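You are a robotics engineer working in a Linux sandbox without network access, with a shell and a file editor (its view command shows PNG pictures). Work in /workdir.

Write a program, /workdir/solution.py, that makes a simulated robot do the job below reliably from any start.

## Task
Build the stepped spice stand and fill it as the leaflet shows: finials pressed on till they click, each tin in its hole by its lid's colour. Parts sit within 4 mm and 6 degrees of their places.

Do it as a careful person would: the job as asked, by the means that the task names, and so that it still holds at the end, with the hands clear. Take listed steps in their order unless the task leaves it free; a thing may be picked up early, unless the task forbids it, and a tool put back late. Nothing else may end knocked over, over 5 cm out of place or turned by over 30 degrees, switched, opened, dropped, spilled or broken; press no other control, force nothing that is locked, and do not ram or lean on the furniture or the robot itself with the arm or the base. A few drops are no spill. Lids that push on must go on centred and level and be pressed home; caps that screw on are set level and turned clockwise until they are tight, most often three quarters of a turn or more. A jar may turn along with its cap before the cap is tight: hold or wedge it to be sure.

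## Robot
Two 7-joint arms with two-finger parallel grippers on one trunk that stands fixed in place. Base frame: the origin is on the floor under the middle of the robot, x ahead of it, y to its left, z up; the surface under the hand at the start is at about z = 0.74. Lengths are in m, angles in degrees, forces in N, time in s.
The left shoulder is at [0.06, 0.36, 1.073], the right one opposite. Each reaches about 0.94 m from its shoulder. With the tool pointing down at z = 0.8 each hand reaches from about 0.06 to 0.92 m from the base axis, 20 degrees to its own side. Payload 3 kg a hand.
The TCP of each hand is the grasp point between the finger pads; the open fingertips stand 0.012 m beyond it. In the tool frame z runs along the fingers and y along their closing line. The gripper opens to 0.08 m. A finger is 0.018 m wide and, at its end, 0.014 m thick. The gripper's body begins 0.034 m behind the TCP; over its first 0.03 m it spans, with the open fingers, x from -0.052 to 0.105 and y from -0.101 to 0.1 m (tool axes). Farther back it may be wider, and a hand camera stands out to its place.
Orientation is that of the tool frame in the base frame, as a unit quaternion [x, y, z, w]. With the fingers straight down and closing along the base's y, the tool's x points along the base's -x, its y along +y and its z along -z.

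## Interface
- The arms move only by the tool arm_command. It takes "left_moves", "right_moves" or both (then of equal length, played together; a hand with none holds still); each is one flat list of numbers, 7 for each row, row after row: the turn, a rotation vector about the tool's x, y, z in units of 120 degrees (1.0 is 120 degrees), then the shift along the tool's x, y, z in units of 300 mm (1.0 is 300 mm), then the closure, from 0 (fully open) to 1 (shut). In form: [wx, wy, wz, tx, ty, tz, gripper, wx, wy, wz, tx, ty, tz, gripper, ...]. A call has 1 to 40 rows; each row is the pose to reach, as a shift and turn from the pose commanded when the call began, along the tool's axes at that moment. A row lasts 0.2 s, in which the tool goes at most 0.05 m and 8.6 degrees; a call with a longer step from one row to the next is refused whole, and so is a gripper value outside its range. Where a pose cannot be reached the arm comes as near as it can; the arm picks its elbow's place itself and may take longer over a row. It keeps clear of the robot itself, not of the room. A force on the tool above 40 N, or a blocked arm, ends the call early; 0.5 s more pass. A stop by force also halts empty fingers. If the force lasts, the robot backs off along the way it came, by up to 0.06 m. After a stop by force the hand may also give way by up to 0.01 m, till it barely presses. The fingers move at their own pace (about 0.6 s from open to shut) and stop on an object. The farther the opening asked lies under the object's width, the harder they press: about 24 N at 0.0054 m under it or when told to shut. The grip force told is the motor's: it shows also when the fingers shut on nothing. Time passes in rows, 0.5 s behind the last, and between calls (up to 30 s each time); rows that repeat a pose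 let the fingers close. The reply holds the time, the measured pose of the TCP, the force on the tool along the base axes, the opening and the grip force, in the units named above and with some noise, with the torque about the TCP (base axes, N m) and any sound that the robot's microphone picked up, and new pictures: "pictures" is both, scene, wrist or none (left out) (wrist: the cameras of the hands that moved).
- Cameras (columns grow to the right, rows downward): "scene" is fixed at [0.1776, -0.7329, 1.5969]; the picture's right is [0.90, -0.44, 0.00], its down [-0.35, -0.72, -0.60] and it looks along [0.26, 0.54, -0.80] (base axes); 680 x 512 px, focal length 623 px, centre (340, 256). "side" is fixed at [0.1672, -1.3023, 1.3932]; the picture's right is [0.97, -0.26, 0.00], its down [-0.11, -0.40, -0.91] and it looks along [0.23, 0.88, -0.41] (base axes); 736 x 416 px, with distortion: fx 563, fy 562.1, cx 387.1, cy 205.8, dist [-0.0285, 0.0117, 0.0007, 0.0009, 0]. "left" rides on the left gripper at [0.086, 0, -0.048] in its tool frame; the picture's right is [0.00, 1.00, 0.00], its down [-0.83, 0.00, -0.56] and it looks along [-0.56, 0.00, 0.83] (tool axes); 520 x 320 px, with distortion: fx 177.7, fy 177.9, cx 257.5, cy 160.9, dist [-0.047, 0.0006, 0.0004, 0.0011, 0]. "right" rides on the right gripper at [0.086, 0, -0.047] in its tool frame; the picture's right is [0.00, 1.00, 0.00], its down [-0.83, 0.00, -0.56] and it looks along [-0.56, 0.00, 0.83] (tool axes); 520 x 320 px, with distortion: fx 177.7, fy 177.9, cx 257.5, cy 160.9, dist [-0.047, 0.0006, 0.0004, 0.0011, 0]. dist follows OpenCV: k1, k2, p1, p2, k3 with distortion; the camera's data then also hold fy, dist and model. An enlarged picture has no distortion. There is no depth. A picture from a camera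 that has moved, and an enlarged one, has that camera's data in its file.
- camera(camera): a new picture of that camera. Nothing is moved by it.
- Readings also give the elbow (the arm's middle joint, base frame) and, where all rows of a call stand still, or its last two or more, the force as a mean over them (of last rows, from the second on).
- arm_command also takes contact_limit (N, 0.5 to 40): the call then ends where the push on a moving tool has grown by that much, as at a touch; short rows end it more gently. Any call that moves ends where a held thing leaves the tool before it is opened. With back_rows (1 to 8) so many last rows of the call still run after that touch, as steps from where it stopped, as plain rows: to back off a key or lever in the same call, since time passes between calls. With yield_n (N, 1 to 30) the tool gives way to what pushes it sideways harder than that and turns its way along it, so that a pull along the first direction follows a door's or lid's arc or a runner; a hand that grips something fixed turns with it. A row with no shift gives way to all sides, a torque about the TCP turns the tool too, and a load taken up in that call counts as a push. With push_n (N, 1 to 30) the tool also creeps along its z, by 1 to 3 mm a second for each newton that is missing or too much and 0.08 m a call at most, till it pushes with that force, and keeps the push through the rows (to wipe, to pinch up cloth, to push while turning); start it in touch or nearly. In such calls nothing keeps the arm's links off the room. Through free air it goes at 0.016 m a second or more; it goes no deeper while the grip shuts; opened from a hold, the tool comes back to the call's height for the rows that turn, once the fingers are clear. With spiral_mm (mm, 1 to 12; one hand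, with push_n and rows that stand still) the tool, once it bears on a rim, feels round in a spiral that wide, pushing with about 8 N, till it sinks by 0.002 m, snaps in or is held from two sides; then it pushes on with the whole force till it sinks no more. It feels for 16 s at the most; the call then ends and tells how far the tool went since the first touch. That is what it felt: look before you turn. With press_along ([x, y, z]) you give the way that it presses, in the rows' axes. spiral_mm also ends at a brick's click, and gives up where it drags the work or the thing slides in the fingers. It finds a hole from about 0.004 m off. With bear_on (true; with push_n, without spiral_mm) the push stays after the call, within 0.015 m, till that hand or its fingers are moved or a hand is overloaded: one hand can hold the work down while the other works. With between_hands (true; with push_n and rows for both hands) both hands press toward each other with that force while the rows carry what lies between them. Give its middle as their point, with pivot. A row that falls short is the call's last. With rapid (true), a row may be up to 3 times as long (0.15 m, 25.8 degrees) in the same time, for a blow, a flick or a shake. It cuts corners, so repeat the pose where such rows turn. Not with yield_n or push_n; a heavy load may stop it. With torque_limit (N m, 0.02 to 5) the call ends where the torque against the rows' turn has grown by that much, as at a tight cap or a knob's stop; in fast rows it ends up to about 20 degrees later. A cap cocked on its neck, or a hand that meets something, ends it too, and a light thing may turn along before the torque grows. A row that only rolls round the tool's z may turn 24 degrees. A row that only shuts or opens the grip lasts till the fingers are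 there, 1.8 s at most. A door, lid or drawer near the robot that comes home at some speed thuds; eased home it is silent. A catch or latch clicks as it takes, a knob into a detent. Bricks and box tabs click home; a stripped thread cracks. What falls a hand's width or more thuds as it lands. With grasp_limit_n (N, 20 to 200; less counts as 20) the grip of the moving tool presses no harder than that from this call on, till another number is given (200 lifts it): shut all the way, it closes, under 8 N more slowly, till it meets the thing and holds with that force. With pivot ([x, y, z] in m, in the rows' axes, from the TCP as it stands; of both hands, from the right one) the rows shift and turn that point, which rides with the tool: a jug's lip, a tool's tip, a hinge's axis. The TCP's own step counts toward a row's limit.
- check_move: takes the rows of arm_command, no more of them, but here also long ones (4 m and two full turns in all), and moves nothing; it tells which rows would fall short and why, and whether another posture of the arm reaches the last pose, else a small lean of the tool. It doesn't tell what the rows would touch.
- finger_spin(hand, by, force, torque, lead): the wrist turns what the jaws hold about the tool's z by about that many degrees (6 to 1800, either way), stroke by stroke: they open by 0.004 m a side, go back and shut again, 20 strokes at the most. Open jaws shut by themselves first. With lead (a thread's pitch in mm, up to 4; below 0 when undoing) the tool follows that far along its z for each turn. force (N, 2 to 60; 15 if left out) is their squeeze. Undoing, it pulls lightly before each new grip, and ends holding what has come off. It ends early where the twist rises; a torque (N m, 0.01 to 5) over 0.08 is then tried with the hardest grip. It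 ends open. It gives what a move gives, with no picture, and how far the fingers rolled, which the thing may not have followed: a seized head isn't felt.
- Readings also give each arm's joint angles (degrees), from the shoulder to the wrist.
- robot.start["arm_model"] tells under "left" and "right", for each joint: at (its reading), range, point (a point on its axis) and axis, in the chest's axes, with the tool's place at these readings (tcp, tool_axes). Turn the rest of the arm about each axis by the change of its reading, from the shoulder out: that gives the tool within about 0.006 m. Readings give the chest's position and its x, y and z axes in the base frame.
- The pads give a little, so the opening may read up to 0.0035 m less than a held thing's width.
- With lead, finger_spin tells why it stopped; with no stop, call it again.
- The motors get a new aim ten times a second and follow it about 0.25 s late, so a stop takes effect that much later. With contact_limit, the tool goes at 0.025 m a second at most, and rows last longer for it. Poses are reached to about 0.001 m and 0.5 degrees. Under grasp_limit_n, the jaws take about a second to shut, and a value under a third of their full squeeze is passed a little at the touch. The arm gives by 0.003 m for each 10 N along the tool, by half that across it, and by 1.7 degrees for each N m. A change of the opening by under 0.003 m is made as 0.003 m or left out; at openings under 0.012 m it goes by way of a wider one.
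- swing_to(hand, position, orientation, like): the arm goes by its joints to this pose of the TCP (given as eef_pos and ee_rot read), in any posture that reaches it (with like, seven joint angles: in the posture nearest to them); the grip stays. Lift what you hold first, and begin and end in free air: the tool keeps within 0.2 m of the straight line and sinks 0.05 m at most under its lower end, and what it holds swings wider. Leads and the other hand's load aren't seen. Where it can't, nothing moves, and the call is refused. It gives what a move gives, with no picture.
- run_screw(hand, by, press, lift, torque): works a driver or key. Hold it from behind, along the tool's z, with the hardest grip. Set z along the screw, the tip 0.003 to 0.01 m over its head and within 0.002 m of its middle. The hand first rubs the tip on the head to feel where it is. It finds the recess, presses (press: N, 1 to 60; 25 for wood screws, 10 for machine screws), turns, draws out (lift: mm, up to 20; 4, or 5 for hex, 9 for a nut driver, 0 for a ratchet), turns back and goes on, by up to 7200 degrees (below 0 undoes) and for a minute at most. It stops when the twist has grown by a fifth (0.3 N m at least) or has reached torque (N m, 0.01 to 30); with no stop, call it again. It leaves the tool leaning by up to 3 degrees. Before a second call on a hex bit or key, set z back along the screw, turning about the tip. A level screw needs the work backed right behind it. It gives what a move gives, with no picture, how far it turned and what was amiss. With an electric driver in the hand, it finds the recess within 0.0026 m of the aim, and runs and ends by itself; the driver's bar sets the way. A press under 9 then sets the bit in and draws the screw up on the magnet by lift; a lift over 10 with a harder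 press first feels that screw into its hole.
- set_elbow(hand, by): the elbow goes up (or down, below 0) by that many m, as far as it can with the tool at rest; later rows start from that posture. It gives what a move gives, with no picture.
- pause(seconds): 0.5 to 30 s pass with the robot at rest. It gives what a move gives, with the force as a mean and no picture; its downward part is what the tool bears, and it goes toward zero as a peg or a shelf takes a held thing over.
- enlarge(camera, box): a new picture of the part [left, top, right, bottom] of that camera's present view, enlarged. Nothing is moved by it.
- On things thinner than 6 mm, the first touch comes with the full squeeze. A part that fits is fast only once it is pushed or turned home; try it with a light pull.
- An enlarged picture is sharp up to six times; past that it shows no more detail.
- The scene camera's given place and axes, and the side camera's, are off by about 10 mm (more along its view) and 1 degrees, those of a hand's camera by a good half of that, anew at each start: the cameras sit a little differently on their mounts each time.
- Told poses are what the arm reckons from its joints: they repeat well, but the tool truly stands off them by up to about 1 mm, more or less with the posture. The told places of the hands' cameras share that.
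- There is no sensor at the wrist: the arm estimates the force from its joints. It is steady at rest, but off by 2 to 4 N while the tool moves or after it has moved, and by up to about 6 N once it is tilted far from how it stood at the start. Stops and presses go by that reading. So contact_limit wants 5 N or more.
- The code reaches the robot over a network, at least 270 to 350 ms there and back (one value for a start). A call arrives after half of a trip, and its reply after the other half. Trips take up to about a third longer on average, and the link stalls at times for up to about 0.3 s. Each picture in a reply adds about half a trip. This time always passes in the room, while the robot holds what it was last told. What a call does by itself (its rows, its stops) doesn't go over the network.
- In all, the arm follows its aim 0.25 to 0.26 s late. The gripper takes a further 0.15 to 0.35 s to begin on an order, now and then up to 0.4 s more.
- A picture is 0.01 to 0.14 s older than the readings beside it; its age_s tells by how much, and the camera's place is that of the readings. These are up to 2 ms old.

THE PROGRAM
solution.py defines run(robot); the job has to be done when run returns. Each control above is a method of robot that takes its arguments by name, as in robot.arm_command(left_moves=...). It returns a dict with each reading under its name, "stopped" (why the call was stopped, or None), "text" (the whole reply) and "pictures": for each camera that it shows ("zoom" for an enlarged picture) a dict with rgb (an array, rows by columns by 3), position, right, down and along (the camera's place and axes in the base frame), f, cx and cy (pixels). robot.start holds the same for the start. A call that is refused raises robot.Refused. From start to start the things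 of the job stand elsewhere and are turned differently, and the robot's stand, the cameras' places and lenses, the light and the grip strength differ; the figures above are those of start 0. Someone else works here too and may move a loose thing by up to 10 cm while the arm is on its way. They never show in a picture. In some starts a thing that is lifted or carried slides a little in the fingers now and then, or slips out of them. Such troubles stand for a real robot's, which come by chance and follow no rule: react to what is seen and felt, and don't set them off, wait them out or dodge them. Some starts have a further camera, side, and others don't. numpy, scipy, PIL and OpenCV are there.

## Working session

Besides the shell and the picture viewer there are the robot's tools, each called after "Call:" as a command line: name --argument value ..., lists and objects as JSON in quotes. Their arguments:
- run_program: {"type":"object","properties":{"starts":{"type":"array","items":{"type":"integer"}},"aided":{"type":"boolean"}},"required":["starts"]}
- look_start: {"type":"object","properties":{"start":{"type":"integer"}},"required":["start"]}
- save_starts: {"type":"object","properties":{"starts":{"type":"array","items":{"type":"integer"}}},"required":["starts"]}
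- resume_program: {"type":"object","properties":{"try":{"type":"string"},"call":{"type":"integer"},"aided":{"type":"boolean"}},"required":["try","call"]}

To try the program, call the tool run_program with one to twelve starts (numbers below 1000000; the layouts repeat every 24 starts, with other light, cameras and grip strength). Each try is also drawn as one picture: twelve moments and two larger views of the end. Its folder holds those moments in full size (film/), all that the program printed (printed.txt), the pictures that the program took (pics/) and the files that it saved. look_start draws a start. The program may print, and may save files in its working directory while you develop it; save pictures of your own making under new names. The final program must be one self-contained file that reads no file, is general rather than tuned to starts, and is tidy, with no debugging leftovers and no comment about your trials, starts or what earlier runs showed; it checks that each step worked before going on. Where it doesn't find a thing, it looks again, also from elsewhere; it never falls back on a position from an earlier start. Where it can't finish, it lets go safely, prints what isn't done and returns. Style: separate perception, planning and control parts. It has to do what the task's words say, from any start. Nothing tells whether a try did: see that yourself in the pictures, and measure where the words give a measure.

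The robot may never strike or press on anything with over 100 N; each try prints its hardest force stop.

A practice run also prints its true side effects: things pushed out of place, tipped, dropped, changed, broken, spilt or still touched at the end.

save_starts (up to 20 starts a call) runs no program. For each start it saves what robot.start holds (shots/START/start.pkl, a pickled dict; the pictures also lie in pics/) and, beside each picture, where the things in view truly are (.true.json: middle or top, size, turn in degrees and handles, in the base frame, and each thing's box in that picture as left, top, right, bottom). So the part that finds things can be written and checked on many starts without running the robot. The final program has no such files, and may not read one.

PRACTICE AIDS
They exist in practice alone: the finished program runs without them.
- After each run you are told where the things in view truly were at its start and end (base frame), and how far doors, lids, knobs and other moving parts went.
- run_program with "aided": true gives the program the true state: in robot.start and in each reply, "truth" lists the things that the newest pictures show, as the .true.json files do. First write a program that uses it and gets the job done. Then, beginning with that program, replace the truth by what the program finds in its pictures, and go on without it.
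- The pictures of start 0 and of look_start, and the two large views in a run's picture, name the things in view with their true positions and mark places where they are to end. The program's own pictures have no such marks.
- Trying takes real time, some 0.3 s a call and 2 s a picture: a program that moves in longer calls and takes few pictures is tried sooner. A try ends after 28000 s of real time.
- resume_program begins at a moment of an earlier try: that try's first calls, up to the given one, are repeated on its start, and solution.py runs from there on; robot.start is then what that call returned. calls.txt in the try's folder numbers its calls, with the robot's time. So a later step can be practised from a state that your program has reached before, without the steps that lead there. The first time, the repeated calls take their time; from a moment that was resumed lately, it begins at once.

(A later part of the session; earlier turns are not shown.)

Call:
run_program --starts '[12,13,14,15,16,17,18,19,20,21,22,23]'

```text
start 12: the program ran to its end; ended at 820 s after 293 calls; force stops 0; side effects: sr rail1 on the floor; picture: runs/049_start12/film.png
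truly, at the start (base frame, m): rack plinth middle [0.413, -0.142, 0.769], turned -92.0 degrees; stepped side middle [0.397, -0.342, 0.799], turned -92.0 degrees; stepped side middle [0.395, -0.392, 0.799], turned -92.0 degrees; riser block middle [0.478, -0.474, 0.769], turned -2.0 degrees; holed rail middle [0.546, -0.146, 0.756], turned -92.0 degrees; holed rail middle [0.632, -0.149, 0.756], turned -92.0 degrees; basil tin middle [0.57, 0.066, 0.792], turned -107.0 degrees; caraway tin middle [0.436, 0.137, 0.792], turned -90.0 degrees; chilli tin middle [0.504, 0.135, 0.792], turned -73.0 degrees; fennel tin middle [0.623, 0.033, 0.792], turned 1.0 degrees; juniper tin middle [0.377, 0.194, 0.78], turned -158.0 degrees; mace tin middle [0.504, 0.049, 0.792], turned 96.0 degrees; mustard tin middle [0.649, 0.14, 0.792], turned -179.0 degrees; nigella tin middle [0.366, 0.072, 0.792], turned -90.0 degrees; sesame tin middle [0.572, 0.133, 0.792], turned -73.0 degrees; sumac tin middle [0.434, 0.07, 0.792], turned -107.0 degrees
truly, at the end (base frame, m): rack plinth middle [0.412, -0.143, 0.769], turned -92.0 degrees; stepped side middle [0.407, -0.279, 0.807], turned -92.0 degrees; stepped side middle [0.417, -0.006, 0.807], turned -92.0 degrees; riser block middle [0.443, -0.144, 0.789], turned 87.0 degrees; holed rail middle [0.381, -0.141, 0.806], turned 88.0 degrees; holed rail middle [0.133, -0.245, 0.004], turned -160.0 degrees; basil tin middle [0.57, 0.066, 0.792], turned -107.0 degrees; caraway tin middle [0.436, 0.137, 0.792], turned -90.0 degrees; chilli tin middle [0.504, 0.135, 0.792], turned -73.0 degrees; fennel tin middle [0.623, 0.033, 0.792], turned 1.0 degrees; juniper tin middle [0.377, 0.194, 0.78], turned -158.0 degrees; mace tin middle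 [0.504, 0.049, 0.792], turned 96.0 degrees; mustard tin middle [0.649, 0.14, 0.792], turned -179.0 degrees; nigella tin middle [0.366, 0.072, 0.792], turned -90.0 degrees; sesame tin middle [0.572, 0.133, 0.792], turned -73.0 degrees; sumac tin middle [0.434, 0.07, 0.792], turned -107.0 degrees
right side: the stepped side slipped out of the fingers
riser: the riser block slipped out of the fingers
front rail: the holed rail slipped out of the fingers
not done: back rail, front left finial, front right finial, back left finial, back right finial, green tin, brown tin, red tin, teal tin, blue tin, orange tin, yellow tin, black tin, white tin, purple tin
seated 4 t 820.3 cpu 393

start 13: the program ran to its end; ended at 873 s after 459 calls; force stops 0; side effects: none; picture: runs/049_start13/film.png
truly, at the start (base frame, m): rack plinth middle [0.416, -0.116, 0.769], turned -90.0 degrees; stepped side middle [0.405, -0.316, 0.799], turned -90.0 degrees; stepped side middle [0.405, -0.366, 0.799], turned -90.0 degrees; riser block middle [0.582, -0.499, 0.769], turned -17.0 degrees; holed rail middle [0.549, -0.117, 0.756], turned -90.0 degrees; holed rail middle [0.635, -0.117, 0.756], turned -90.0 degrees; basil tin middle [0.569, 0.096, 0.792], turned -105.0 degrees; caraway tin middle [0.436, 0.194, 0.792], turned -69.0 degrees; chilli tin middle [0.506, 0.218, 0.78], turned -18.0 degrees; fennel tin middle [0.637, 0.096, 0.792], turned -105.0 degrees; juniper tin middle [0.325, 0.272, 0.758], turned 0.0 degrees; mace tin middle [0.501, 0.096, 0.792], turned -71.0 degrees; mustard tin middle [0.645, 0.191, 0.792], turned -120.0 degrees; nigella tin middle [0.365, 0.097, 0.792], turned -88.0 degrees; sesame tin middle [0.569, 0.163, 0.792],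 turned -71.0 degrees; sumac tin middle [0.433, 0.097, 0.792], turned -105.0 degrees
truly, at the end (base frame, m): rack plinth middle [0.417, -0.115, 0.769], turned -90.0 degrees; stepped side middle [0.418, 0.022, 0.807], turned -91.0 degrees; stepped side middle [0.417, -0.253, 0.807], turned -91.0 degrees; riser block middle [0.448, -0.115, 0.789], turned 90.0 degrees; holed rail middle [0.448, -0.116, 0.841], turned 90.0 degrees; holed rail middle [0.387, -0.115, 0.806], turned -90.0 degrees; basil tin middle [0.449, -0.013, 0.847], turned -64.0 degrees; caraway tin middle [0.448, -0.064, 0.847], turned -114.0 degrees; chilli tin middle [0.449, -0.115, 0.847], turned -48.0 degrees; fennel tin middle [0.449, -0.167, 0.847], turned 60.0 degrees; juniper tin middle [0.448, -0.218, 0.847], turned -150.0 degrees; mace tin middle [0.387, -0.013, 0.812], turned -41.0 degrees; mustard tin middle [0.388, -0.063, 0.812], turned 165.0 degrees; nigella tin middle [0.388, -0.114, 0.812], turned -133.0 degrees; sesame tin middle [0.387, -0.165, 0.812], turned -147.0 degrees; sumac tin middle [0.387, -0.216, 0.812], turned -147.0 degrees
front right finial: the finial slipped out of the fingers
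green tin: the green tin slipped out of the fingers
teal tin: the teal tin slipped out of the fingers
blue tin: the blue tin slipped out of the fingers
the stand is built and filled
seated 19 t 872.6 cpu 84

start 14: the program ran to its end; ended at 935 s after 472 calls; force stops 0; side effects: none; picture: runs/049_start14/film.png
truly, at the start (base frame, m): rack plinth middle [0.535, -0.013, 0.769], turned -89.0 degrees; stepped side middle [0.528, -0.213, 0.799], turned -89.0 degrees; stepped side middle [0.529, -0.263, 0.799], turned -89.0 degrees; riser block middle [0.696, -0.4, 0.769], turned -45.0 degrees; holed rail middle [0.668, -0.011, 0.756], turned -89.0 degrees; holed rail middle [0.754, -0.01, 0.756], turned -89.0 degrees; basil tin middle [0.682, 0.202, 0.792], turned -104.0 degrees; caraway tin middle [0.545, 0.267, 0.792], turned -87.0 degrees; chilli tin middle [0.613, 0.268, 0.792], turned -70.0 degrees; fennel tin middle [0.745, 0.227, 0.792], turned -119.0 degrees; juniper tin middle [0.445, 0.359, 0.758], turned -179.0 degrees; mace tin middle [0.608, 0.189, 0.792], turned -64.0 degrees; mustard tin middle [0.76, 0.379, 0.758], turned -179.0 degrees; nigella tin middle [0.444, 0.178, 0.792], turned 85.0 degrees; sesame tin middle [0.694, 0.297, 0.792], turned 165.0 degrees; sumac tin middle [0.52, 0.188, 0.792], turned -118.0 degrees
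truly, at the end (base frame, m): rack plinth middle [0.533, -0.014, 0.769], turned -89.0 degrees; stepped side middle [0.53, 0.123, 0.807], turned -89.0 degrees; stepped side middle [0.536, -0.151, 0.807], turned -89.0 degrees; riser block middle [0.564, -0.013, 0.789], turned 91.0 degrees; holed rail middle [0.502, -0.015, 0.806], turned 91.0 degrees; holed rail middle [0.563, -0.014, 0.841], turned -89.0 degrees; basil tin middle [0.561, 0.088, 0.847], turned -148.0 degrees; caraway tin middle [0.562, 0.038, 0.847], turned -129.0 degrees; chilli tin middle [0.563, -0.014, 0.847], turned -99.0 degrees; fennel tin middle [0.565, -0.065, 0.847], turned -148.0 degrees; juniper tin middle [0.567, -0.116, 0.847], turned -25.0 degrees; mace tin middle [0.501, 0.086, 0.812], turned -18.0 degrees; mustard tin middle [0.502, 0.035, 0.812], turned 21.0 degrees; nigella tin middle [0.502, -0.016, 0.812], turned 27.0 degrees; sesame tin middle [0.503, -0.066, 0.812], turned 104.0 degrees; sumac tin middle [0.504, -0.118, 0.812], turned -161.0 degrees
left side: the stepped side slipped out of the fingers
right side: the stepped side slipped out of the fingers
front left finial: the front left finial doesn't sit in its place
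back left finial: the finial slipped out of the fingers
yellow tin: the yellow tin slipped out of the fingers
white tin: the white tin slipped out of the fingers
the stand is built and filled
seated 19 t 935.1 cpu 171

start 15: the program ran to its end; ended at 750 s after 412 calls; force stops 0; side effects: none; picture: runs/049_start15/film.png
truly, at the start (base frame, m): rack plinth middle [0.488, -0.013, 0.769], turned -89.0 degrees; stepped side middle [0.483, -0.213, 0.799], turned -89.0 degrees; stepped side middle [0.484, -0.263, 0.799], turned -89.0 degrees; riser block middle [0.558, -0.382, 0.769], turned 161.0 degrees; holed rail middle [0.621, -0.01, 0.756], turned -89.0 degrees; holed rail middle [0.707, -0.008, 0.756], turned -89.0 degrees; basil tin middle [0.635, 0.203, 0.792], turned -104.0 degrees; caraway tin middle [0.497, 0.267, 0.792], turned -87.0 degrees; chilli tin middle [0.565, 0.269, 0.792], turned -70.0 degrees; fennel tin middle [0.703, 0.205, 0.792], turned -104.0 degrees; juniper tin middle [0.435, 0.288, 0.792], turned 113.0 degrees; mace tin middle [0.567, 0.202, 0.792], turned -70.0 degrees; mustard tin middle [0.696, 0.285, 0.792], turned 168.0 degrees; nigella tin middle [0.403, 0.224, 0.792], turned 29.0 degrees; sesame tin middle [0.626, 0.376, 0.758], turned 3.0 degrees; sumac tin middle [0.499, 0.2, 0.792], turned -104.0 degrees
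truly, at the end (base frame, m): rack plinth middle [0.488, -0.014, 0.769], turned -89.0 degrees; stepped side middle [0.486, 0.123, 0.807], turned -89.0 degrees; stepped side middle [0.492, -0.152, 0.807], turned -89.0 degrees; riser block middle [0.519, -0.014, 0.789], turned -89.0 degrees; holed rail middle [0.52, -0.013, 0.841], turned 91.0 degrees; holed rail middle [0.458, -0.015, 0.806], turned -89.0 degrees; basil tin middle [0.519, 0.088, 0.847], turned -133.0 degrees; caraway tin middle [0.519, 0.037, 0.847], turned -117.0 degrees; chilli tin middle [0.52, -0.014, 0.847], turned -16.0 degrees; fennel tin middle [0.522, -0.065, 0.847], turned -118.0 degrees; juniper tin middle [0.524, -0.115, 0.847], turned 99.0 degrees; mace tin middle [0.457, 0.088, 0.812], turned -38.0 degrees; mustard tin middle [0.458, 0.035, 0.812], turned 169.0 degrees; nigella tin middle [0.459, -0.015, 0.812], turned 46.0 degrees; sesame tin middle [0.46, -0.067, 0.812], turned -159.0 degrees; sumac tin middle [0.461, -0.117, 0.812], turned -72.0 degrees
riser: the riser block slipped out of the fingers
back rail: the holed rail slipped out of the fingers
red tin: the red tin slipped out of the fingers
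the stand is built and filled
seated 19 t 750.1 cpu 86

start 16: the program ran to its end; ended at 787 s after 420 calls; force stops 0; side effects: none; picture: runs/049_start16/film.png
truly, at the start (base frame, m): rack plinth middle [0.488, -0.144, 0.769], turned -89.0 degrees; stepped side middle [0.481, -0.344, 0.799], turned -89.0 degrees; stepped side middle [0.482, -0.394, 0.799], turned -89.0 degrees; riser block middle [0.534, -0.546, 0.768], turned 141.0 degrees; holed rail middle [0.621, -0.142, 0.756], turned -89.0 degrees; holed rail middle [0.707, -0.14, 0.756], turned -89.0 degrees; basil tin middle [0.635, 0.071, 0.792], turned -104.0 degrees; caraway tin middle [0.458, 0.189, 0.78], turned -91.0 degrees; chilli tin middle [0.531, 0.163, 0.792], turned 1.0 degrees; fennel tin middle [0.725, 0.076, 0.792], turned 172.0 degrees; juniper tin middle [0.43, 0.135, 0.792], turned -87.0 degrees; mace tin middle [0.574, 0.064, 0.792], turned -125.0 degrees; mustard tin middle [0.735, 0.235, 0.758], turned -179.0 degrees; nigella tin middle [0.397, 0.072, 0.792], turned 176.0 degrees; sesame tin middle [0.634, 0.138, 0.792], turned -70.0 degrees; sumac tin middle [0.458, 0.069, 0.792], turned -104.0 degrees
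truly, at the end (base frame, m): rack plinth middle [0.49, -0.146, 0.769], turned -89.0 degrees; stepped side middle [0.489, -0.008, 0.807], turned -89.0 degrees; stepped side middle [0.492, -0.283, 0.807], turned -89.0 degrees; riser block middle [0.52, -0.146, 0.789], turned -90.0 degrees; holed rail middle [0.522, -0.145, 0.841], turned 91.0 degrees; holed rail middle [0.46, -0.146, 0.806], turned -89.0 degrees; basil tin middle [0.52, -0.044, 0.847], turned -88.0 degrees; caraway tin middle [0.522, -0.094, 0.847], turned -121.0 degrees; chilli tin middle [0.522, -0.145, 0.847], turned -13.0 degrees; fennel tin middle [0.522, -0.196, 0.847], turned 143.0 degrees; juniper tin middle [0.523, -0.246, 0.847], turned -175.0 degrees; mace tin middle [0.459, -0.044, 0.812], turned 146.0 degrees; mustard tin middle [0.459, -0.095, 0.812], turned 13.0 degrees; nigella tin middle [0.461, -0.145, 0.812], turned 102.0 degrees; sesame tin middle [0.46, -0.197, 0.812], turned -144.0 degrees; sumac tin middle [0.461, -0.247, 0.812], turned -149.0 degrees
right side: the stepped side slipped out of the fingers
riser: the riser block slipped out of the fingers
front rail: the holed rail slipped out of the fingers
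blue tin: the blue tin slipped out of the fingers
the stand is built and filled
seated 19 t 786.5 cpu 93

start 17: the program ran to its end; ended at 1496 s after 743 calls; force stops 0; side effects: sr finial01 on the floor; picture: runs/049_start17/film.png
truly, at the start (base frame, m): rack plinth middle [0.514, -0.045, 0.769], turned -90.0 degrees; stepped side middle [0.504, -0.245, 0.799], turned -90.0 degrees; stepped side middle [0.504, -0.295, 0.799], turned -90.0 degrees; riser block middle [0.686, -0.415, 0.769], turned 157.0 degrees; holed rail middle [0.647, -0.045, 0.756], turned -90.0 degrees; holed rail middle [0.757, -0.044, 0.756], turned 84.0 degrees; basil tin middle [0.665, 0.168, 0.792], turned -105.0 degrees; caraway tin middle [0.519, 0.268, 0.792], turned 93.0 degrees; chilli tin middle [0.591, 0.256, 0.792], turned -125.0 degrees; fennel tin middle [0.737, 0.207, 0.792], turned -13.0 degrees; juniper tin middle [0.444, 0.255, 0.792], turned -31.0 degrees; mace tin middle [0.597, 0.168, 0.792], turned -71.0 degrees; mustard tin middle [0.762, 0.337, 0.758], turned -180.0 degrees; nigella tin middle [0.461, 0.168, 0.792], turned -88.0 degrees; sesame tin middle [0.705, 0.289, 0.78], turned 165.0 degrees; sumac tin middle [0.529, 0.168, 0.792], turned -105.0 degrees
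truly, at the end (base frame, m): rack plinth middle [0.514, -0.044, 0.769], turned -90.0 degrees; stepped side middle [0.514, -0.181, 0.807], turned -91.0 degrees; stepped side middle [0.514, 0.093, 0.807], turned -90.0 degrees; riser block middle [0.545, -0.044, 0.789], turned -90.0 degrees; holed rail middle [0.483, -0.044, 0.806], turned 90.0 degrees; holed rail middle [0.545, -0.044, 0.841], turned 90.0 degrees; basil tin middle [0.545, 0.057, 0.847], turned -135.0 degrees; caraway tin middle [0.545, 0.007, 0.847], turned 62.0 degrees; chilli tin middle [0.545, -0.043, 0.847], turned -153.0 degrees; fennel tin middle [0.545, -0.095, 0.847], turned -58.0 degrees; juniper tin middle [0.545, -0.146, 0.847], turned 13.0 degrees; mace tin middle [0.484, 0.058, 0.812], turned -39.0 degrees; mustard tin middle [0.484, 0.007, 0.812], turned 6.0 degrees; nigella tin middle [0.484, -0.044, 0.812], turned -73.0 degrees; sesame tin middle [0.483, -0.095, 0.812], turned 165.0 degrees; sumac tin middle [0.483, -0.146, 0.812], turned -164.0 degrees
left side: the stepped side slipped out of the fingers
left side: no way to bring the left side to its place
riser: the riser block slipped out of the fingers
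front left finial: the finial slipped out of the fingers
blue tin: the blue tin slipped out of the fingers
not done: back right finial
seated 18 t 1495.6 cpu 391

start 18: the program ran to its end; ended at 800 s after 404 calls; force stops 0; side effects: none; picture: runs/049_start18/film.png
truly, at the start (base frame, m): rack plinth middle [0.388, -0.078, 0.769], turned -90.0 degrees; stepped side middle [0.378, -0.278, 0.799], turned -90.0 degrees; stepped side middle [0.378, -0.328, 0.799], turned -90.0 degrees; riser block middle [0.536, -0.433, 0.769], turned 15.0 degrees; holed rail middle [0.521, -0.077, 0.756], turned -90.0 degrees; holed rail middle [0.607, -0.077, 0.756], turned -90.0 degrees; basil tin middle [0.539, 0.136, 0.792], turned -105.0 degrees; caraway tin middle [0.402, 0.202, 0.792], turned -88.0 degrees; chilli tin middle [0.47, 0.202, 0.792], turned -71.0 degrees; fennel tin middle [0.607, 0.136, 0.792], turned -105.0 degrees; juniper tin middle [0.323, 0.192, 0.792], turned 138.0 degrees; mace tin middle [0.471, 0.135, 0.792], turned -71.0 degrees; mustard tin middle [0.613, 0.309, 0.758], turned -3.0 degrees; nigella tin middle [0.335, 0.135, 0.792], turned -88.0 degrees; sesame tin middle [0.538, 0.203, 0.792], turned -71.0 degrees; sumac tin middle [0.403, 0.135, 0.792], turned -105.0 degrees
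truly, at the end (base frame, m): rack plinth middle [0.388, -0.078, 0.769], turned -90.0 degrees; stepped side middle [0.388, 0.059, 0.807], turned -90.0 degrees; stepped side middle [0.388, -0.215, 0.807], turned -90.0 degrees; riser block middle [0.418, -0.077, 0.789], turned 90.0 degrees; holed rail middle [0.357, -0.078, 0.806], turned 90.0 degrees; holed rail middle [0.419, -0.078, 0.841], turned -90.0 degrees; basil tin middle [0.419, 0.024, 0.847], turned -150.0 degrees; caraway tin middle [0.418, -0.027, 0.847], turned -133.0 degrees; chilli tin middle [0.419, -0.078, 0.847], turned -131.0 degrees; fennel tin middle [0.418, -0.129, 0.847], turned -120.0 degrees; juniper tin middle [0.418, -0.18, 0.847], turned 93.0 degrees; mace tin middle [0.358, 0.025, 0.812], turned -52.0 degrees; mustard tin middle [0.358, -0.027, 0.812], turned 150.0 degrees; nigella tin middle [0.358, -0.078, 0.812], turned -133.0 degrees; sesame tin middle [0.358, -0.129, 0.812], turned -147.0 degrees; sumac tin middle [0.357, -0.18, 0.812], turned -165.0 degrees
right side: the stepped side slipped out of the fingers
orange tin: the orange tin slipped out of the fingers
the stand is built and filled
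seated 19 t 799.4 cpu 123

start 19: the program ran to its end; ended at 2009 s after 779 calls; force stops 0; side effects: sr mustard on the floor; picture: runs/049_start19/film.png
truly, at the start (base frame, m): rack plinth middle [0.458, -0.024, 0.769], turned -90.0 degrees; stepped side middle [0.448, -0.224, 0.799], turned -90.0 degrees; stepped side middle [0.448, -0.274, 0.799], turned -90.0 degrees; riser block middle [0.533, -0.354, 0.769], turned 0.0 degrees; holed rail middle [0.591, -0.024, 0.756], turned -90.0 degrees; holed rail middle [0.677, -0.024, 0.756], turned -90.0 degrees; basil tin middle [0.609, 0.189, 0.792], turned -105.0 degrees; caraway tin middle [0.473, 0.256, 0.792], turned -88.0 degrees; chilli tin middle [0.541, 0.256, 0.792], turned -71.0 degrees; fennel tin middle [0.692, 0.174, 0.792], turned 15.0 degrees; juniper tin middle [0.384, 0.272, 0.792], turned 31.0 degrees; mace tin middle [0.541, 0.189, 0.792], turned -71.0 degrees; mustard tin middle [0.699, 0.278, 0.792], turned 55.0 degrees; nigella tin middle [0.377, 0.184, 0.792], turned 16.0 degrees; sesame tin middle [0.635, 0.364, 0.758], turned 2.0 degrees; sumac tin middle [0.473, 0.189, 0.792], turned -105.0 degrees
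truly, at the end (base frame, m): rack plinth middle [0.458, -0.024, 0.769], turned -90.0 degrees; stepped side middle [0.459, -0.162, 0.807], turned -90.0 degrees; stepped side middle [0.458, 0.114, 0.807], turned -90.0 degrees; riser block middle [0.49, -0.024, 0.789], turned 90.0 degrees; holed rail middle [0.428, -0.024, 0.806], turned 90.0 degrees; holed rail middle [0.489, -0.024, 0.841], turned -90.0 degrees; basil tin middle [0.49, 0.078, 0.847], turned -136.0 degrees; caraway tin middle [0.489, 0.028, 0.847], turned -119.0 degrees; chilli tin middle [0.49, -0.023, 0.847], turned -101.0 degrees; fennel tin middle [0.491, -0.075, 0.847], turned -15.0 degrees; juniper tin middle [0.488, -0.125, 0.847], turned -40.0 degrees; mace tin middle [0.428, 0.077, 0.812], turned -26.0 degrees; mustard tin middle [0.525, 0.095, 0.018], turned 100.0 degrees; nigella tin middle [0.429, -0.023, 0.812], turned -87.0 degrees; sesame tin middle [0.429, -0.075, 0.812], turned 126.0 degrees; sumac tin middle [0.428, -0.126, 0.812], turned -90.0 degrees
back left finial: the finial slipped out of the fingers
back right finial: no way to take the finial
back right finial: no way to take the finial
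back right finial: no way to take the finial
back right finial: no way to take the finial
back right finial: no way to take the finial
back right finial: no way to take the finial
back right finial: no way to take the finial
back right finial: no way to take the finial
blue tin: the blue tin slipped out of the fingers
yellow tin: the yellow tin slipped out of the fingers
not done: yellow tin
seated 18 t 2009.3 cpu 789

start 20: the program ran to its end; ended at 1830 s after 843 calls; force stops 0; side effects: none; picture: runs/049_start20/film.png
truly, at the start (base frame, m): rack plinth middle [0.49, -0.01, 0.769], turned -89.0 degrees; stepped side middle [0.482, -0.21, 0.799], turned -89.0 degrees; stepped side middle [0.482, -0.26, 0.799], turned -89.0 degrees; riser block middle [0.576, -0.402, 0.769], turned -40.0 degrees; holed rail middle [0.623, -0.008, 0.756], turned -89.0 degrees; holed rail middle [0.709, -0.008, 0.756], turned -89.0 degrees; basil tin middle [0.639, 0.205, 0.792], turned -104.0 degrees; caraway tin middle [0.486, 0.288, 0.792], turned 89.0 degrees; chilli tin middle [0.543, 0.271, 0.792], turned 82.0 degrees; fennel tin middle [0.707, 0.205, 0.792], turned -104.0 degrees; juniper tin middle [0.416, 0.357, 0.758], turned -1.0 degrees; mace tin middle [0.571, 0.204, 0.792], turned -70.0 degrees; mustard tin middle [0.706, 0.272, 0.792], turned -104.0 degrees; nigella tin middle [0.419, 0.225, 0.792], turned -117.0 degrees; sesame tin middle [0.647, 0.263, 0.792], turned 12.0 degrees; sumac tin middle [0.496, 0.218, 0.792], turned -87.0 degrees
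truly, at the end (base frame, m): rack plinth middle [0.496, -0.01, 0.769], turned -88.0 degrees; stepped side middle [0.491, 0.127, 0.807], turned -88.0 degrees; stepped side middle [0.502, -0.147, 0.807], turned -88.0 degrees; riser block middle [0.527, -0.008, 0.789], turned 93.0 degrees; holed rail middle [0.466, -0.011, 0.806], turned 93.0 degrees; holed rail middle [0.528, -0.008, 0.841], turned -88.0 degrees; basil tin middle [0.524, 0.093, 0.847], turned -118.0 degrees; caraway tin middle [0.526, 0.043, 0.847], turned 46.0 degrees; chilli tin middle [0.527, -0.008, 0.847], turned 70.0 degrees; fennel tin middle [0.53, -0.06, 0.847], turned -132.0 degrees; juniper tin middle [0.532, -0.111, 0.847], turned -133.0 degrees; mace tin middle [0.461, 0.091, 0.812], turned -37.0 degrees; mustard tin middle [0.463, 0.04, 0.812], turned -102.0 degrees; nigella tin middle [0.466, -0.011, 0.812], turned 170.0 degrees; sesame tin middle [0.468, -0.062, 0.812], turned 30.0 degrees; sumac tin middle [0.47, -0.113, 0.812], turned -96.0 degrees
back rail: the holed rail slipped out of the fingers
back rail: the holed rail isn't where it was
front right finial: the finial slipped out of the fingers
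green tin: the green tin slipped out of the fingers
purple tin: the purple tin slipped out of the fingers
back right finial: the right arm fell short
not done: back right finial
seated 18 t 1829.8 cpu 513

start 21: the program ran to its end; ended at 950 s after 492 calls; force stops 0; side effects: none; picture: runs/049_start21/film.png
truly, at the start (base frame, m): rack plinth middle [0.483, -0.01, 0.769], turned -93.0 degrees; stepped side middle [0.463, -0.21, 0.799], turned -93.0 degrees; stepped side middle [0.461, -0.26, 0.799], turned -93.0 degrees; riser block middle [0.575, -0.37, 0.769], turned -13.0 degrees; holed rail middle [0.616, -0.017, 0.756], turned -93.0 degrees; holed rail middle [0.72, 0.001, 0.756], turned 94.0 degrees; basil tin middle [0.644, 0.195, 0.792], turned -108.0 degrees; caraway tin middle [0.511, 0.269, 0.792], turned -91.0 degrees; chilli tin middle [0.577, 0.374, 0.758], turned 175.0 degrees; fennel tin middle [0.712, 0.192, 0.792], turned -108.0 degrees; juniper tin middle [0.458, 0.286, 0.792], turned -165.0 degrees; mace tin middle [0.576, 0.198, 0.792], turned -74.0 degrees; mustard tin middle [0.737, 0.27, 0.792], turned 97.0 degrees; nigella tin middle [0.44, 0.205, 0.792], turned -91.0 degrees; sesame tin middle [0.676, 0.26, 0.792], turned 127.0 degrees; sumac tin middle [0.508, 0.202, 0.792], turned -108.0 degrees
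truly, at the end (base frame, m): rack plinth middle [0.483, -0.011, 0.769], turned -93.0 degrees; stepped side middle [0.49, 0.126, 0.807], turned -93.0 degrees; stepped side middle [0.477, -0.148, 0.807], turned -93.0 degrees; riser block middle [0.515, -0.012, 0.789], turned 87.0 degrees; holed rail middle [0.453, -0.009, 0.806], turned 87.0 degrees; holed rail middle [0.515, -0.012, 0.841], turned -93.0 degrees; basil tin middle [0.521, 0.089, 0.847], turned -126.0 degrees; caraway tin middle [0.518, 0.039, 0.847], turned -109.0 degrees; chilli tin middle [0.515, -0.012, 0.847], turned -11.0 degrees; fennel tin middle [0.513, -0.064, 0.847], turned -156.0 degrees; juniper tin middle [0.51, -0.114, 0.847], turned 162.0 degrees; mace tin middle [0.458, 0.092, 0.812], turned -31.0 degrees; mustard tin middle [0.456, 0.041, 0.812], turned 94.0 degrees; nigella tin middle [0.454, -0.009, 0.812], turned -168.0 degrees; sesame tin middle [0.451, -0.061, 0.812], turned 77.0 degrees; sumac tin middle [0.45, -0.111, 0.812], turned -170.0 degrees
riser: the riser block slipped out of the fingers
back rail: the holed rail slipped out of the fingers
front right finial: the finial slipped out of the fingers
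back right finial: the finial slipped out of the fingers
back right finial: the right arm fell short
white tin: the white tin slipped out of the fingers
the stand is built and filled
seated 19 t 950.0 cpu 124

start 22: the program ran to its end; ended at 767 s after 400 calls; force stops 0; side effects: none; picture: runs/049_start22/film.png
truly, at the start (base frame, m): rack plinth middle [0.364, -0.095, 0.769], turned -90.0 degrees; stepped side middle [0.354, -0.295, 0.799], turned -90.0 degrees; stepped side middle [0.354, -0.345, 0.799], turned -90.0 degrees; riser block middle [0.494, -0.494, 0.768], turned 158.0 degrees; holed rail middle [0.497, -0.095, 0.756], turned -90.0 degrees; holed rail middle [0.583, -0.095, 0.756], turned -90.0 degrees; basil tin middle [0.515, 0.118, 0.792], turned -105.0 degrees; caraway tin middle [0.379, 0.185, 0.792], turned -88.0 degrees; chilli tin middle [0.457, 0.211, 0.792], turned -92.0 degrees; fennel tin middle [0.596, 0.134, 0.792], turned -38.0 degrees; juniper tin middle [0.32, 0.217, 0.792], turned 120.0 degrees; mace tin middle [0.447, 0.118, 0.792], turned -71.0 degrees; mustard tin middle [0.585, 0.213, 0.792], turned 73.0 degrees; nigella tin middle [0.281, 0.109, 0.792], turned -72.0 degrees; sesame tin middle [0.523, 0.24, 0.78], turned -125.0 degrees; sumac tin middle [0.379, 0.118, 0.792], turned -105.0 degrees
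truly, at the end (base frame, m): rack plinth middle [0.364, -0.095, 0.769], turned -90.0 degrees; stepped side middle [0.363, 0.042, 0.807], turned -90.0 degrees; stepped side middle [0.365, -0.231, 0.807], turned -90.0 degrees; riser block middle [0.394, -0.095, 0.789], turned -90.0 degrees; holed rail middle [0.395, -0.095, 0.841], turned 90.0 degrees; holed rail middle [0.333, -0.095, 0.806], turned -90.0 degrees; basil tin middle [0.394, 0.007, 0.847], turned -151.0 degrees; caraway tin middle [0.395, -0.044, 0.847], turned -103.0 degrees; chilli tin middle [0.394, -0.095, 0.847], turned -106.0 degrees; fennel tin middle [0.395, -0.146, 0.847], turned -38.0 degrees; juniper tin middle [0.395, -0.196, 0.847], turned 76.0 degrees; mace tin middle [0.333, 0.006, 0.812], turned -162.0 degrees; mustard tin middle [0.333, -0.043, 0.812], turned 88.0 degrees; nigella tin middle [0.333, -0.094, 0.812], turned -117.0 degrees; sesame tin middle [0.334, -0.145, 0.812], turned 159.0 degrees; sumac tin middle [0.334, -0.196, 0.812], turned -150.0 degrees
right side: the stepped side slipped out of the fingers
front rail: the holed rail slipped out of the fingers
front left finial: the finial slipped out of the fingers
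red tin: the red tin slipped out of the fingers
the stand is built and filled
seated 19 t 766.5 cpu 78

start 23: the program ran to its end; ended at 3470 s after 1804 calls; force stops 0; side effects: none; picture: runs/049_start23/film.png
truly, at the start (base frame, m): rack plinth middle [0.375, -0.198, 0.769], turned -88.0 degrees; stepped side middle [0.373, -0.398, 0.799], turned -88.0 degrees; stepped side middle [0.375, -0.448, 0.799], turned -88.0 degrees; riser block middle [0.463, -0.525, 0.769], turned 2.0 degrees; holed rail middle [0.508, -0.193, 0.756], turned -88.0 degrees; holed rail middle [0.594, -0.189, 0.756], turned -88.0 degrees; basil tin middle [0.518, 0.021, 0.792], turned -103.0 degrees; caraway tin middle [0.353, 0.137, 0.78], turned 113.0 degrees; chilli tin middle [0.448, 0.085, 0.792], turned -69.0 degrees; fennel tin middle [0.604, 0.025, 0.792], turned 64.0 degrees; juniper tin middle [0.312, 0.08, 0.792], turned -86.0 degrees; mace tin middle [0.45, 0.018, 0.792], turned -69.0 degrees; mustard tin middle [0.604, 0.189, 0.758], turned -178.0 degrees; nigella tin middle [0.314, 0.013, 0.792], turned -86.0 degrees; sesame tin middle [0.516, 0.088, 0.792], turned -69.0 degrees; sumac tin middle [0.382, 0.016, 0.792], turned -103.0 degrees
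truly, at the end (base frame, m): rack plinth middle [0.375, -0.198, 0.769], turned -88.0 degrees; stepped side middle [0.371, -0.061, 0.807], turned -88.0 degrees; stepped side middle [0.38, -0.335, 0.807], turned -88.0 degrees; riser block middle [0.406, -0.197, 0.789], turned 91.0 degrees; holed rail middle [0.407, -0.197, 0.841], turned 92.0 degrees; holed rail middle [0.345, -0.199, 0.806], turned -88.0 degrees; basil tin middle [0.485, -0.102, 0.792], turned -4.0 degrees; caraway tin middle [0.353, 0.137, 0.78], turned 113.0 degrees; chilli tin middle [0.448, 0.085, 0.792], turned -69.0 degrees; fennel tin middle [0.605, 0.025, 0.792], turned 64.0 degrees; juniper tin middle [0.411, -0.3, 0.847], turned -129.0 degrees; mace tin middle [0.343, -0.096, 0.812], turned -7.0 degrees; mustard tin middle [0.345, -0.147, 0.812], turned -13.0 degrees; nigella tin middle [0.345, -0.199, 0.812], turned -85.0 degrees; sesame tin middle [0.347, -0.249, 0.812], turned -175.0 degrees; sumac tin middle [0.349, -0.301, 0.812], turned -121.0 degrees
reen tin came along on a finger
white tin: the green tin came along on a finger
white tin: the green tin came along on a finger
white tin: the green tin came along on a finger
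white tin: the green tin came along on a finger
white tin: the green tin came along on a finger
purple tin: the green tin came along on a finger
purple tin: the green tin came along on a finger
purple tin: the green tin came along on a finger
purple tin: the green tin came along on a finger
purple tin: the green tin came along on a finger
purple tin: the green tin came along on a finger
purple tin: the green tin came along on a finger
purple tin: the green tin came along on a finger
green tin: the green tin came along on a finger
green tin: the green tin came along on a finger
green tin: the green tin came along on a finger
green tin: the green tin came along on a finger
green tin: the green tin came along on a finger
green tin: the green tin came along on a finger
green tin: the green tin came along on a finger
green tin: the green tin came along on a finger
brown tin: the green tin came along on a finger
brown tin: the green tin came along on a finger
brown tin: the green tin came along on a finger
brown tin: the green tin came along on a finger
brown tin: the green tin came along on a finger
brown tin: the green tin came along on a finger
brown tin: the green tin came along on a finger
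brown tin: the green tin came along on a finger
red tin: the green tin came along on a finger
red tin: the green tin came along on a finger
red tin: the green tin came along on a finger
red tin: the green tin came along on a finger
red tin: the green tin came along on a finger
red tin: the green tin came along on a finger
red tin: the green tin came along on a finger
red tin: the green tin came along on a finger
teal tin: the green tin came along on a finger
teal tin: the green tin came along on a finger
teal tin: the green tin came along on a finger
teal tin: the green tin came along on a finger
teal tin: the green tin came along on a finger
teal tin: the green tin came along on a finger
teal tin: the green tin came along on a finger
teal tin: the green tin came along on a finger
blue tin: the green tin came along on a finger
blue tin: the green tin came along on a finger
blue tin: the green tin came along on a finger
white tin: the white tin slipped out of the fingers
purple tin: the purple tin slipped out of the fingers
not done: green tin, brown tin, red tin, teal tin
seated 15 t 3469.7 cpu 264
```

```bash
cd /workdir/dev; f=../runs/049_start23/trace.txt; n=$(grep -n "came along" $f | head -1 | cut -d: -f1); sed -n "$((n-32)),$((n+12))p" $f | sed 's/ q \[[^]]*\]//' | cut -c1-210
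```

```text
 543.7 c257    arm r 10 [-333.   167.3   38.9]  -> [515.8  21.7 861.2] F [0.5, -0.7, -1.3] w 0.049 0.1
 547.2 c259    arm r 11 [-0.2 -2.2 49.8] {'contact_limit': 10} -> [518.1  20.6 811.8] F [-0.5, -1.9, -0.3] w 0.049 0.0
 549.4 c260    arm r 2 [-0.  0.  0.]  -> [518.1  20.5 812. ] F [-0.5, -1.9, -0.4] w 0.0353 31.5
 549.4 c260 TOOK green tin moved [-0.28 -0.23  0.04  0.06  0.4   0.56] cr 0.59 [-0.44 -0.63  3.91] #88
 553.1 c261    arm r 14 [ 155.5   43.6 -118.6]  -> [403.7 -93.9 929.9] F [-1.1, -0.7, 0.3] w 0.0353 30.7
 553.1 c262 sight green tin slid [-1.52  0.7   1.59 -0.54  0.82  0.01] stand [-0.77 -0.54  0.16 -0.2 ] goal [-0.51 -0.77  0.18 -0.2 ] off [ 0.73  1.33 62.25 -0.49  0.96  0.  ] cr 0.81 0.82 #89
 555.4 c263    arm r 3 [ 2.4 -0.3 18.3]  -> [403.4 -96.7 911.9] F [-0.2, -0.9, 0.6] w 0.0353 31.8
 555.4 c264 sight green tin slid [-0.1  -0.02  0.04 -0.05  0.07  0.  ] stand [ 0.22 -0.2  -0.26 -0.04] goal [ 0.06 -0.4  -0.24 -0.04] off [ 1.59 -0.44 44.2   0.08 -0.06  0.  ] cr 0.79 0.81 #90
 561.1 c265    arm r 20 [ 1.   0.4 46.9] {'contact_limit': 7} -> [403.3 -95.9 867.2] F [-0.5, -0.2, -0.7] w 0.0353 31.6 stopped in row 20 (right hand): LIM
 561.1 c265 INSERTED green tin [-0.05  0.59 -0.18 -0.08 -0.14  0.  ]
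 562.8 c266    arm r 2 [-0.  0.  0.]  -> [403.2 -95.9 867. ] F [-1.1, -0.3, -1.1] w 0.042 0.2
 564.6 c267    arm r 5 [ -0.9   0.  -54.7]  -> [402.5 -96.1 922.2] F [-0.6, -1.8, -0.7] w 0.0422 0.1
 564.6 c268 SEATED green tin False [ 1.22  1.21 -0.12 -0.09  0.54  0.  ] 0.05 #91 cpu 204
 567.5 c269    arm r 2 [0. 0. 0.]  -> [403.2 -96.8 921.7] F [-0.3, -1.8, -0.1] w 0.0355 31.4
 569.2 c270    arm r 4 [ 0.1 -1.5 -9.9]  -> [404.4 -96.9 932.3] F [0.1, -0.4, -0.7] w 0.0355 31.7
 569.2 c271 sight green tin slid [-0.08 -0.07 -0.66 -2.04 -0.33  0.02] stand [-0.18 -0.18  0.07  0.07] goal [-0.19 -0.15  0.06  0.07] off [ 0.27  0.18 64.68  0.89  1.76  0.  ] cr 0.77 0.81 #92
 571.4 c272    arm r 3 [ 0.5  0.7 20.7]  -> [404.1 -96.8 911.2] F [0.3, -1.8, -1.1] w 0.0355 31.6
 571.4 c273 sight green tin slid [ 0.05 -0.06 -0.06 -0.16 -0.05  0.  ] stand [ 0.11  0.29 -0.1  -0.  ] goal [ 0.11  0.2  -0.1  -0.  ] off [ 1.65 -0.6  44.08  0.21  0.24  0.  ] cr 0.8 0.83 #93
 577.2 c274    arm r 20 [ 0.3  2.3 46.6] {'contact_limit': 7} -> [403.8 -96.4 866.6] F [-0.2, -0.7, 1.1] w 0.0355 31.6 stopped in row 20 (right hand): LIM
 577.2 c274 INSERTED green tin [ 0.02  0.18 -0.69  0.02  0.18  0.  ]
 578.9 c275    arm r 2 [-0. -0.  0.]  -> [403.6 -96.5 866.4] F [-0.7, -0.8, 0.0] w 0.0422 0.0
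 581.0 c276    arm r 9 [ 0.2  0.7 16. ] {'contact_limit': 20} -> [405.1 -96.  865. ] F [-0.1, -1.1, 1.4] w 0.0425 0.1 stopped in row 6 (right hand): LIM
 582.8 c277    arm r 5 [  0.    0.9 -57. ]  -> [400.2 -97.2 921.5] F [0.8, -0.9, -1.4] w 0.0425 0.1
 582.8 c278 SEATED green tin False [ 0.31 -0.59  0.45 -0.1  -0.    0.  ] 0.05 #94 cpu 205
 585.4 c279    arm r 2 [0. 0. 0.]  -> [400.2 -97.1 921.1] F [0.6, -0.8, -0.9] w 0.0355 32.1
 585.4 c279 TROUBLE bring the green tin doesn't sit in its place
 590.0 c280    arm r 18 [-30.3 -81.2  93.4]  -> [489.9 -86.3 832.1] F [-0.5, -1.2, -0.8] w 0.0355 31.9
 593.0 c281    arm r 13 [ 0.4  1.1 30. ] {'contact_limit': 7} -> [489.9 -85.3 812.2] F [-1.3, -1.0, 1.3] w 0.0355 31.4 stopped in row 11 (right hand): LIM
 594.5 c282    arm r 2 [ 0.  0. -0.]  -> [489.9 -85.4 812. ] F [-1.1, -1.1, 0.7] w 0.0425 0.1
 596.8 c283    arm r 9 [ 0.2  0.8 16. ] {'contact_limit': 20} -> [491.3 -81.9 811.5] F [-1.9, -1.6, 3.4] w 0.0425 0.1 stopped in row 7 (right hand): LIM
 598.6 c284    arm r 5 [ -1.    2.5 -56.3]  -> [489.5 -88.5 866.4] F [-0.1, -0.3, -0.1] w 0.0425 0.0
 601.5 c286    arm r 2 [-0.  0.  0.]  -> [489.6 -88.4 866.1] F [0.0, -0.5, 0.4] w 0.0358 32.0
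 601.5 c286 TROUBLE set_down the green tin came along on a finger
 603.3 c287    arm r 4 [ 0.6 -0.9 34.7]  -> [489.8 -85.9 832.1] F [0.2, -1.7, -0.6] w 0.0358 32.1
 606.3 c288    arm r 13 [ 0.4  1.4 30.1] {'contact_limit': 7} -> [490.  -85.5 812.1] F [-0.9, -0.2, 0.3] w 0.0355 32.2 stopped in row 11 (right hand): LIM
 608.0 c289    arm r 2 [0. 0. 0.]  -> [490.8 -86.3 811.8] F [-1.0, -0.2, -0.7] w 0.0427 0.0
 610.2 c290    arm r 9 [ 0.1  0.7 16. ] {'contact_limit': 20} -> [492.7 -83.7 811.5] F [-1.7, -0.2, 3.0] w 0.0427 0.6 stopped in row 7 (right hand): LIM
 612.1 c291    arm r 5 [ -2.2   1.1 -56.3]  -> [489.6 -88.1 866.8] F [-0.6, -1.4, -1.2] w 0.0427 0.1
 615.0 c293    arm r 2 [0. 0. 0.]  -> [489.7 -88.1 866.3] F [-0.4, -1.6, -0.6] w 0.0358 31.8
 615.0 c293 TROUBLE set_down the green tin came along on a finger
 616.8 c294    arm r 4 [ 0.3 -0.7 35.1]  -> [490.1 -85.4 831.6] F [-2.7, -1.7, -1.4] w 0.0358 31.6
 619.7 c295    arm r 12 [ 0.5  1.7 29.8] {'contact_limit': 7} -> [489.8 -85.2 812.2] F [-0.6, -3.0, 0.1] w 0.0355 32.1 stopped in row 10 (right hand): LIM
 621.1 c296    arm r 2 [-0. -0.  0.]  -> [490.3 -86.  811.9] F [-0.3, -2.3, -0.2] w 0.0427 0.1
 623.4 c297    arm r 9 [ 0.2  0.7 16. ] {'contact_limit': 20} -> [492.1 -82.9 811.7] F [-1.9, -1.2, 3.1] w 0.0427 0.2 stopped in row 7 (right hand): LIM
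 625.3 c298    arm r 5 [ -2.3   1.6 -56.2]  -> [489.1 -87.7 866.4] F [0.4, -1.7, -1.3] w 0.0427 0.1
```

```bash
cd /workdir/runs; grep -c "came along" */trace.txt | grep -v ":0"; echo; grep -l "SEATED.*False" 0[1-4]*/trace.txt | while read f; do echo $f $(grep "SEATED.*False" $f | awk '{print $4,$5,$6,$(NF-3)";"}' | head -3); done; f=049_start23/trace.txt; n=$(grep -n "came along" $f | tail -1 | cut -d: -f1); sed -n "$((n-6)),$((n+10))p" $f | sed 's/ q \[[^]]*\]//' | cut -c1-210; cd ../dev; python3 show.py 049_start23 91r 94r
```

```text
049_start23/trace.txt:194

011_start0/trace.txt yellow tin False 0.37;
011_start5/trace.txt back left finial 0.02;
016_start1/trace.txt back rail False 0.14;
016_start14/trace.txt front right finial 0.33;
027_start29/trace.txt blue tin False 0.2; blue tin False 0.26; blue tin False 0.28;
028_start29/trace.txt blue tin False 0.31; blue tin False 0.28; blue tin False 0.06;
029_start29/trace.txt blue tin False 0.2; blue tin False 0.36; blue tin False 0.32;
033_start55/trace.txt front left finial 0.05;
041_start64/trace.txt teal tin False 0.42;
044_start7/trace.txt green tin False 0.09;
049_start14/trace.txt front left finial 0.22;
049_start15/trace.txt brown tin False 0.41;
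049_start23/trace.txt green tin False 0.05; green tin False 0.05;
3160.9 c1647    arm r 4 [ 1.3 -1.5 34.8]  -> [ 491.1 -106.   831.8] F [1.9, -0.5, 0.4] w 0.0353 32.3
3163.8 c1648    arm r 12 [ 0.2  1.4 29.9] {'contact_limit': 7} -> [ 491.9 -105.9  812. ] F [0.4, -0.1, -0.2] w 0.0353 32.2 stopped in row 10 (right hand): LIM
3165.4 c1649    arm r 2 [0. 0. 0.]  -> [ 491.4 -106.5  811.9] F [0.9, -0.5, -0.1] w 0.0422 0.0
3167.8 c1650    arm r 9 [ 0.2  0.8 16. ] {'contact_limit': 20} -> [ 492.4 -104.7  811.4] F [0.7, -1.3, 2.2] w 0.0422 0.8 stopped in row 7 (right hand): LIM
3169.6 c1651    arm r 5 [ -0.7   0.6 -56. ]  -> [ 490.8 -109.5  866.5] F [1.1, -1.5, -1.0] w 0.0422 0.0
3172.4 c1653    arm r 2 [-0. -0.  0.]  -> [ 490.8 -109.6  866. ] F [1.1, -1.6, -0.5] w 0.0353 32.4
3172.4 c1653 TROUBLE set_down the green tin came along on a finger
3174.1 c1654    arm r 4 [-0.2 -1.9 34.8]  -> [ 490.3 -105.9  831.6] F [2.4, -1.1, 0.7] w 0.035 31.3
3177.0 c1655    arm r 12 [ 0.6  1.3 29.8] {'contact_limit': 7} -> [ 490.9 -105.8  813.3] F [2.0, -1.2, 0.0] w 0.035 30.9 stopped in row 10 (right hand): LIM
3179.0 c1656    arm r 2 [ 0. -0.  0.]  -> [ 490.6 -106.7  813.1] F [2.6, -0.7, -0.4] w 0.042 0.2
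3181.3 c1657    arm r 9 [ 0.1  0.7 16. ] {'contact_limit': 20} -> [ 491.8 -105.1  810.8] F [2.0, -1.4, -0.1] w 0.042 0.1 stopped in row 7 (right hand): LIM
3183.2 c1658    arm r 5 [ -1.1   0.5 -57.9]  -> [ 489.2 -108.9  868.8] F [2.0, 0.1, -2.1] w 0.042 0.0
3183.2 c1659 SETDOWN
3188.7 c1660    arm r 20 [ -10.8   73.3 -170. ]  -> [ 463.4 -185.1 1036.5] F [1.1, -0.3, -1.8] w 0.042 0.0
3190.4 c1661    arm r 4 [ 14.1  -6.5 -23.1]  -> [ 459.1 -196.5 1061.3] F [0.8, -1.1, -1.1] w 0.042 0.0
3192.8 c1663    arm r 5 [-113.4   89.8  -36.9]  -> [ 578.  -107.  1060.4] F [0.8, 0.2, -1.4] w 0.042 0.1
3195.3 c1665    arm r 5 [114.1  90.2  37. ]  -> [ 458.5  -16.3 1060.9] F [0.3, -2.0, -0.4] w 0.042 0.0
```

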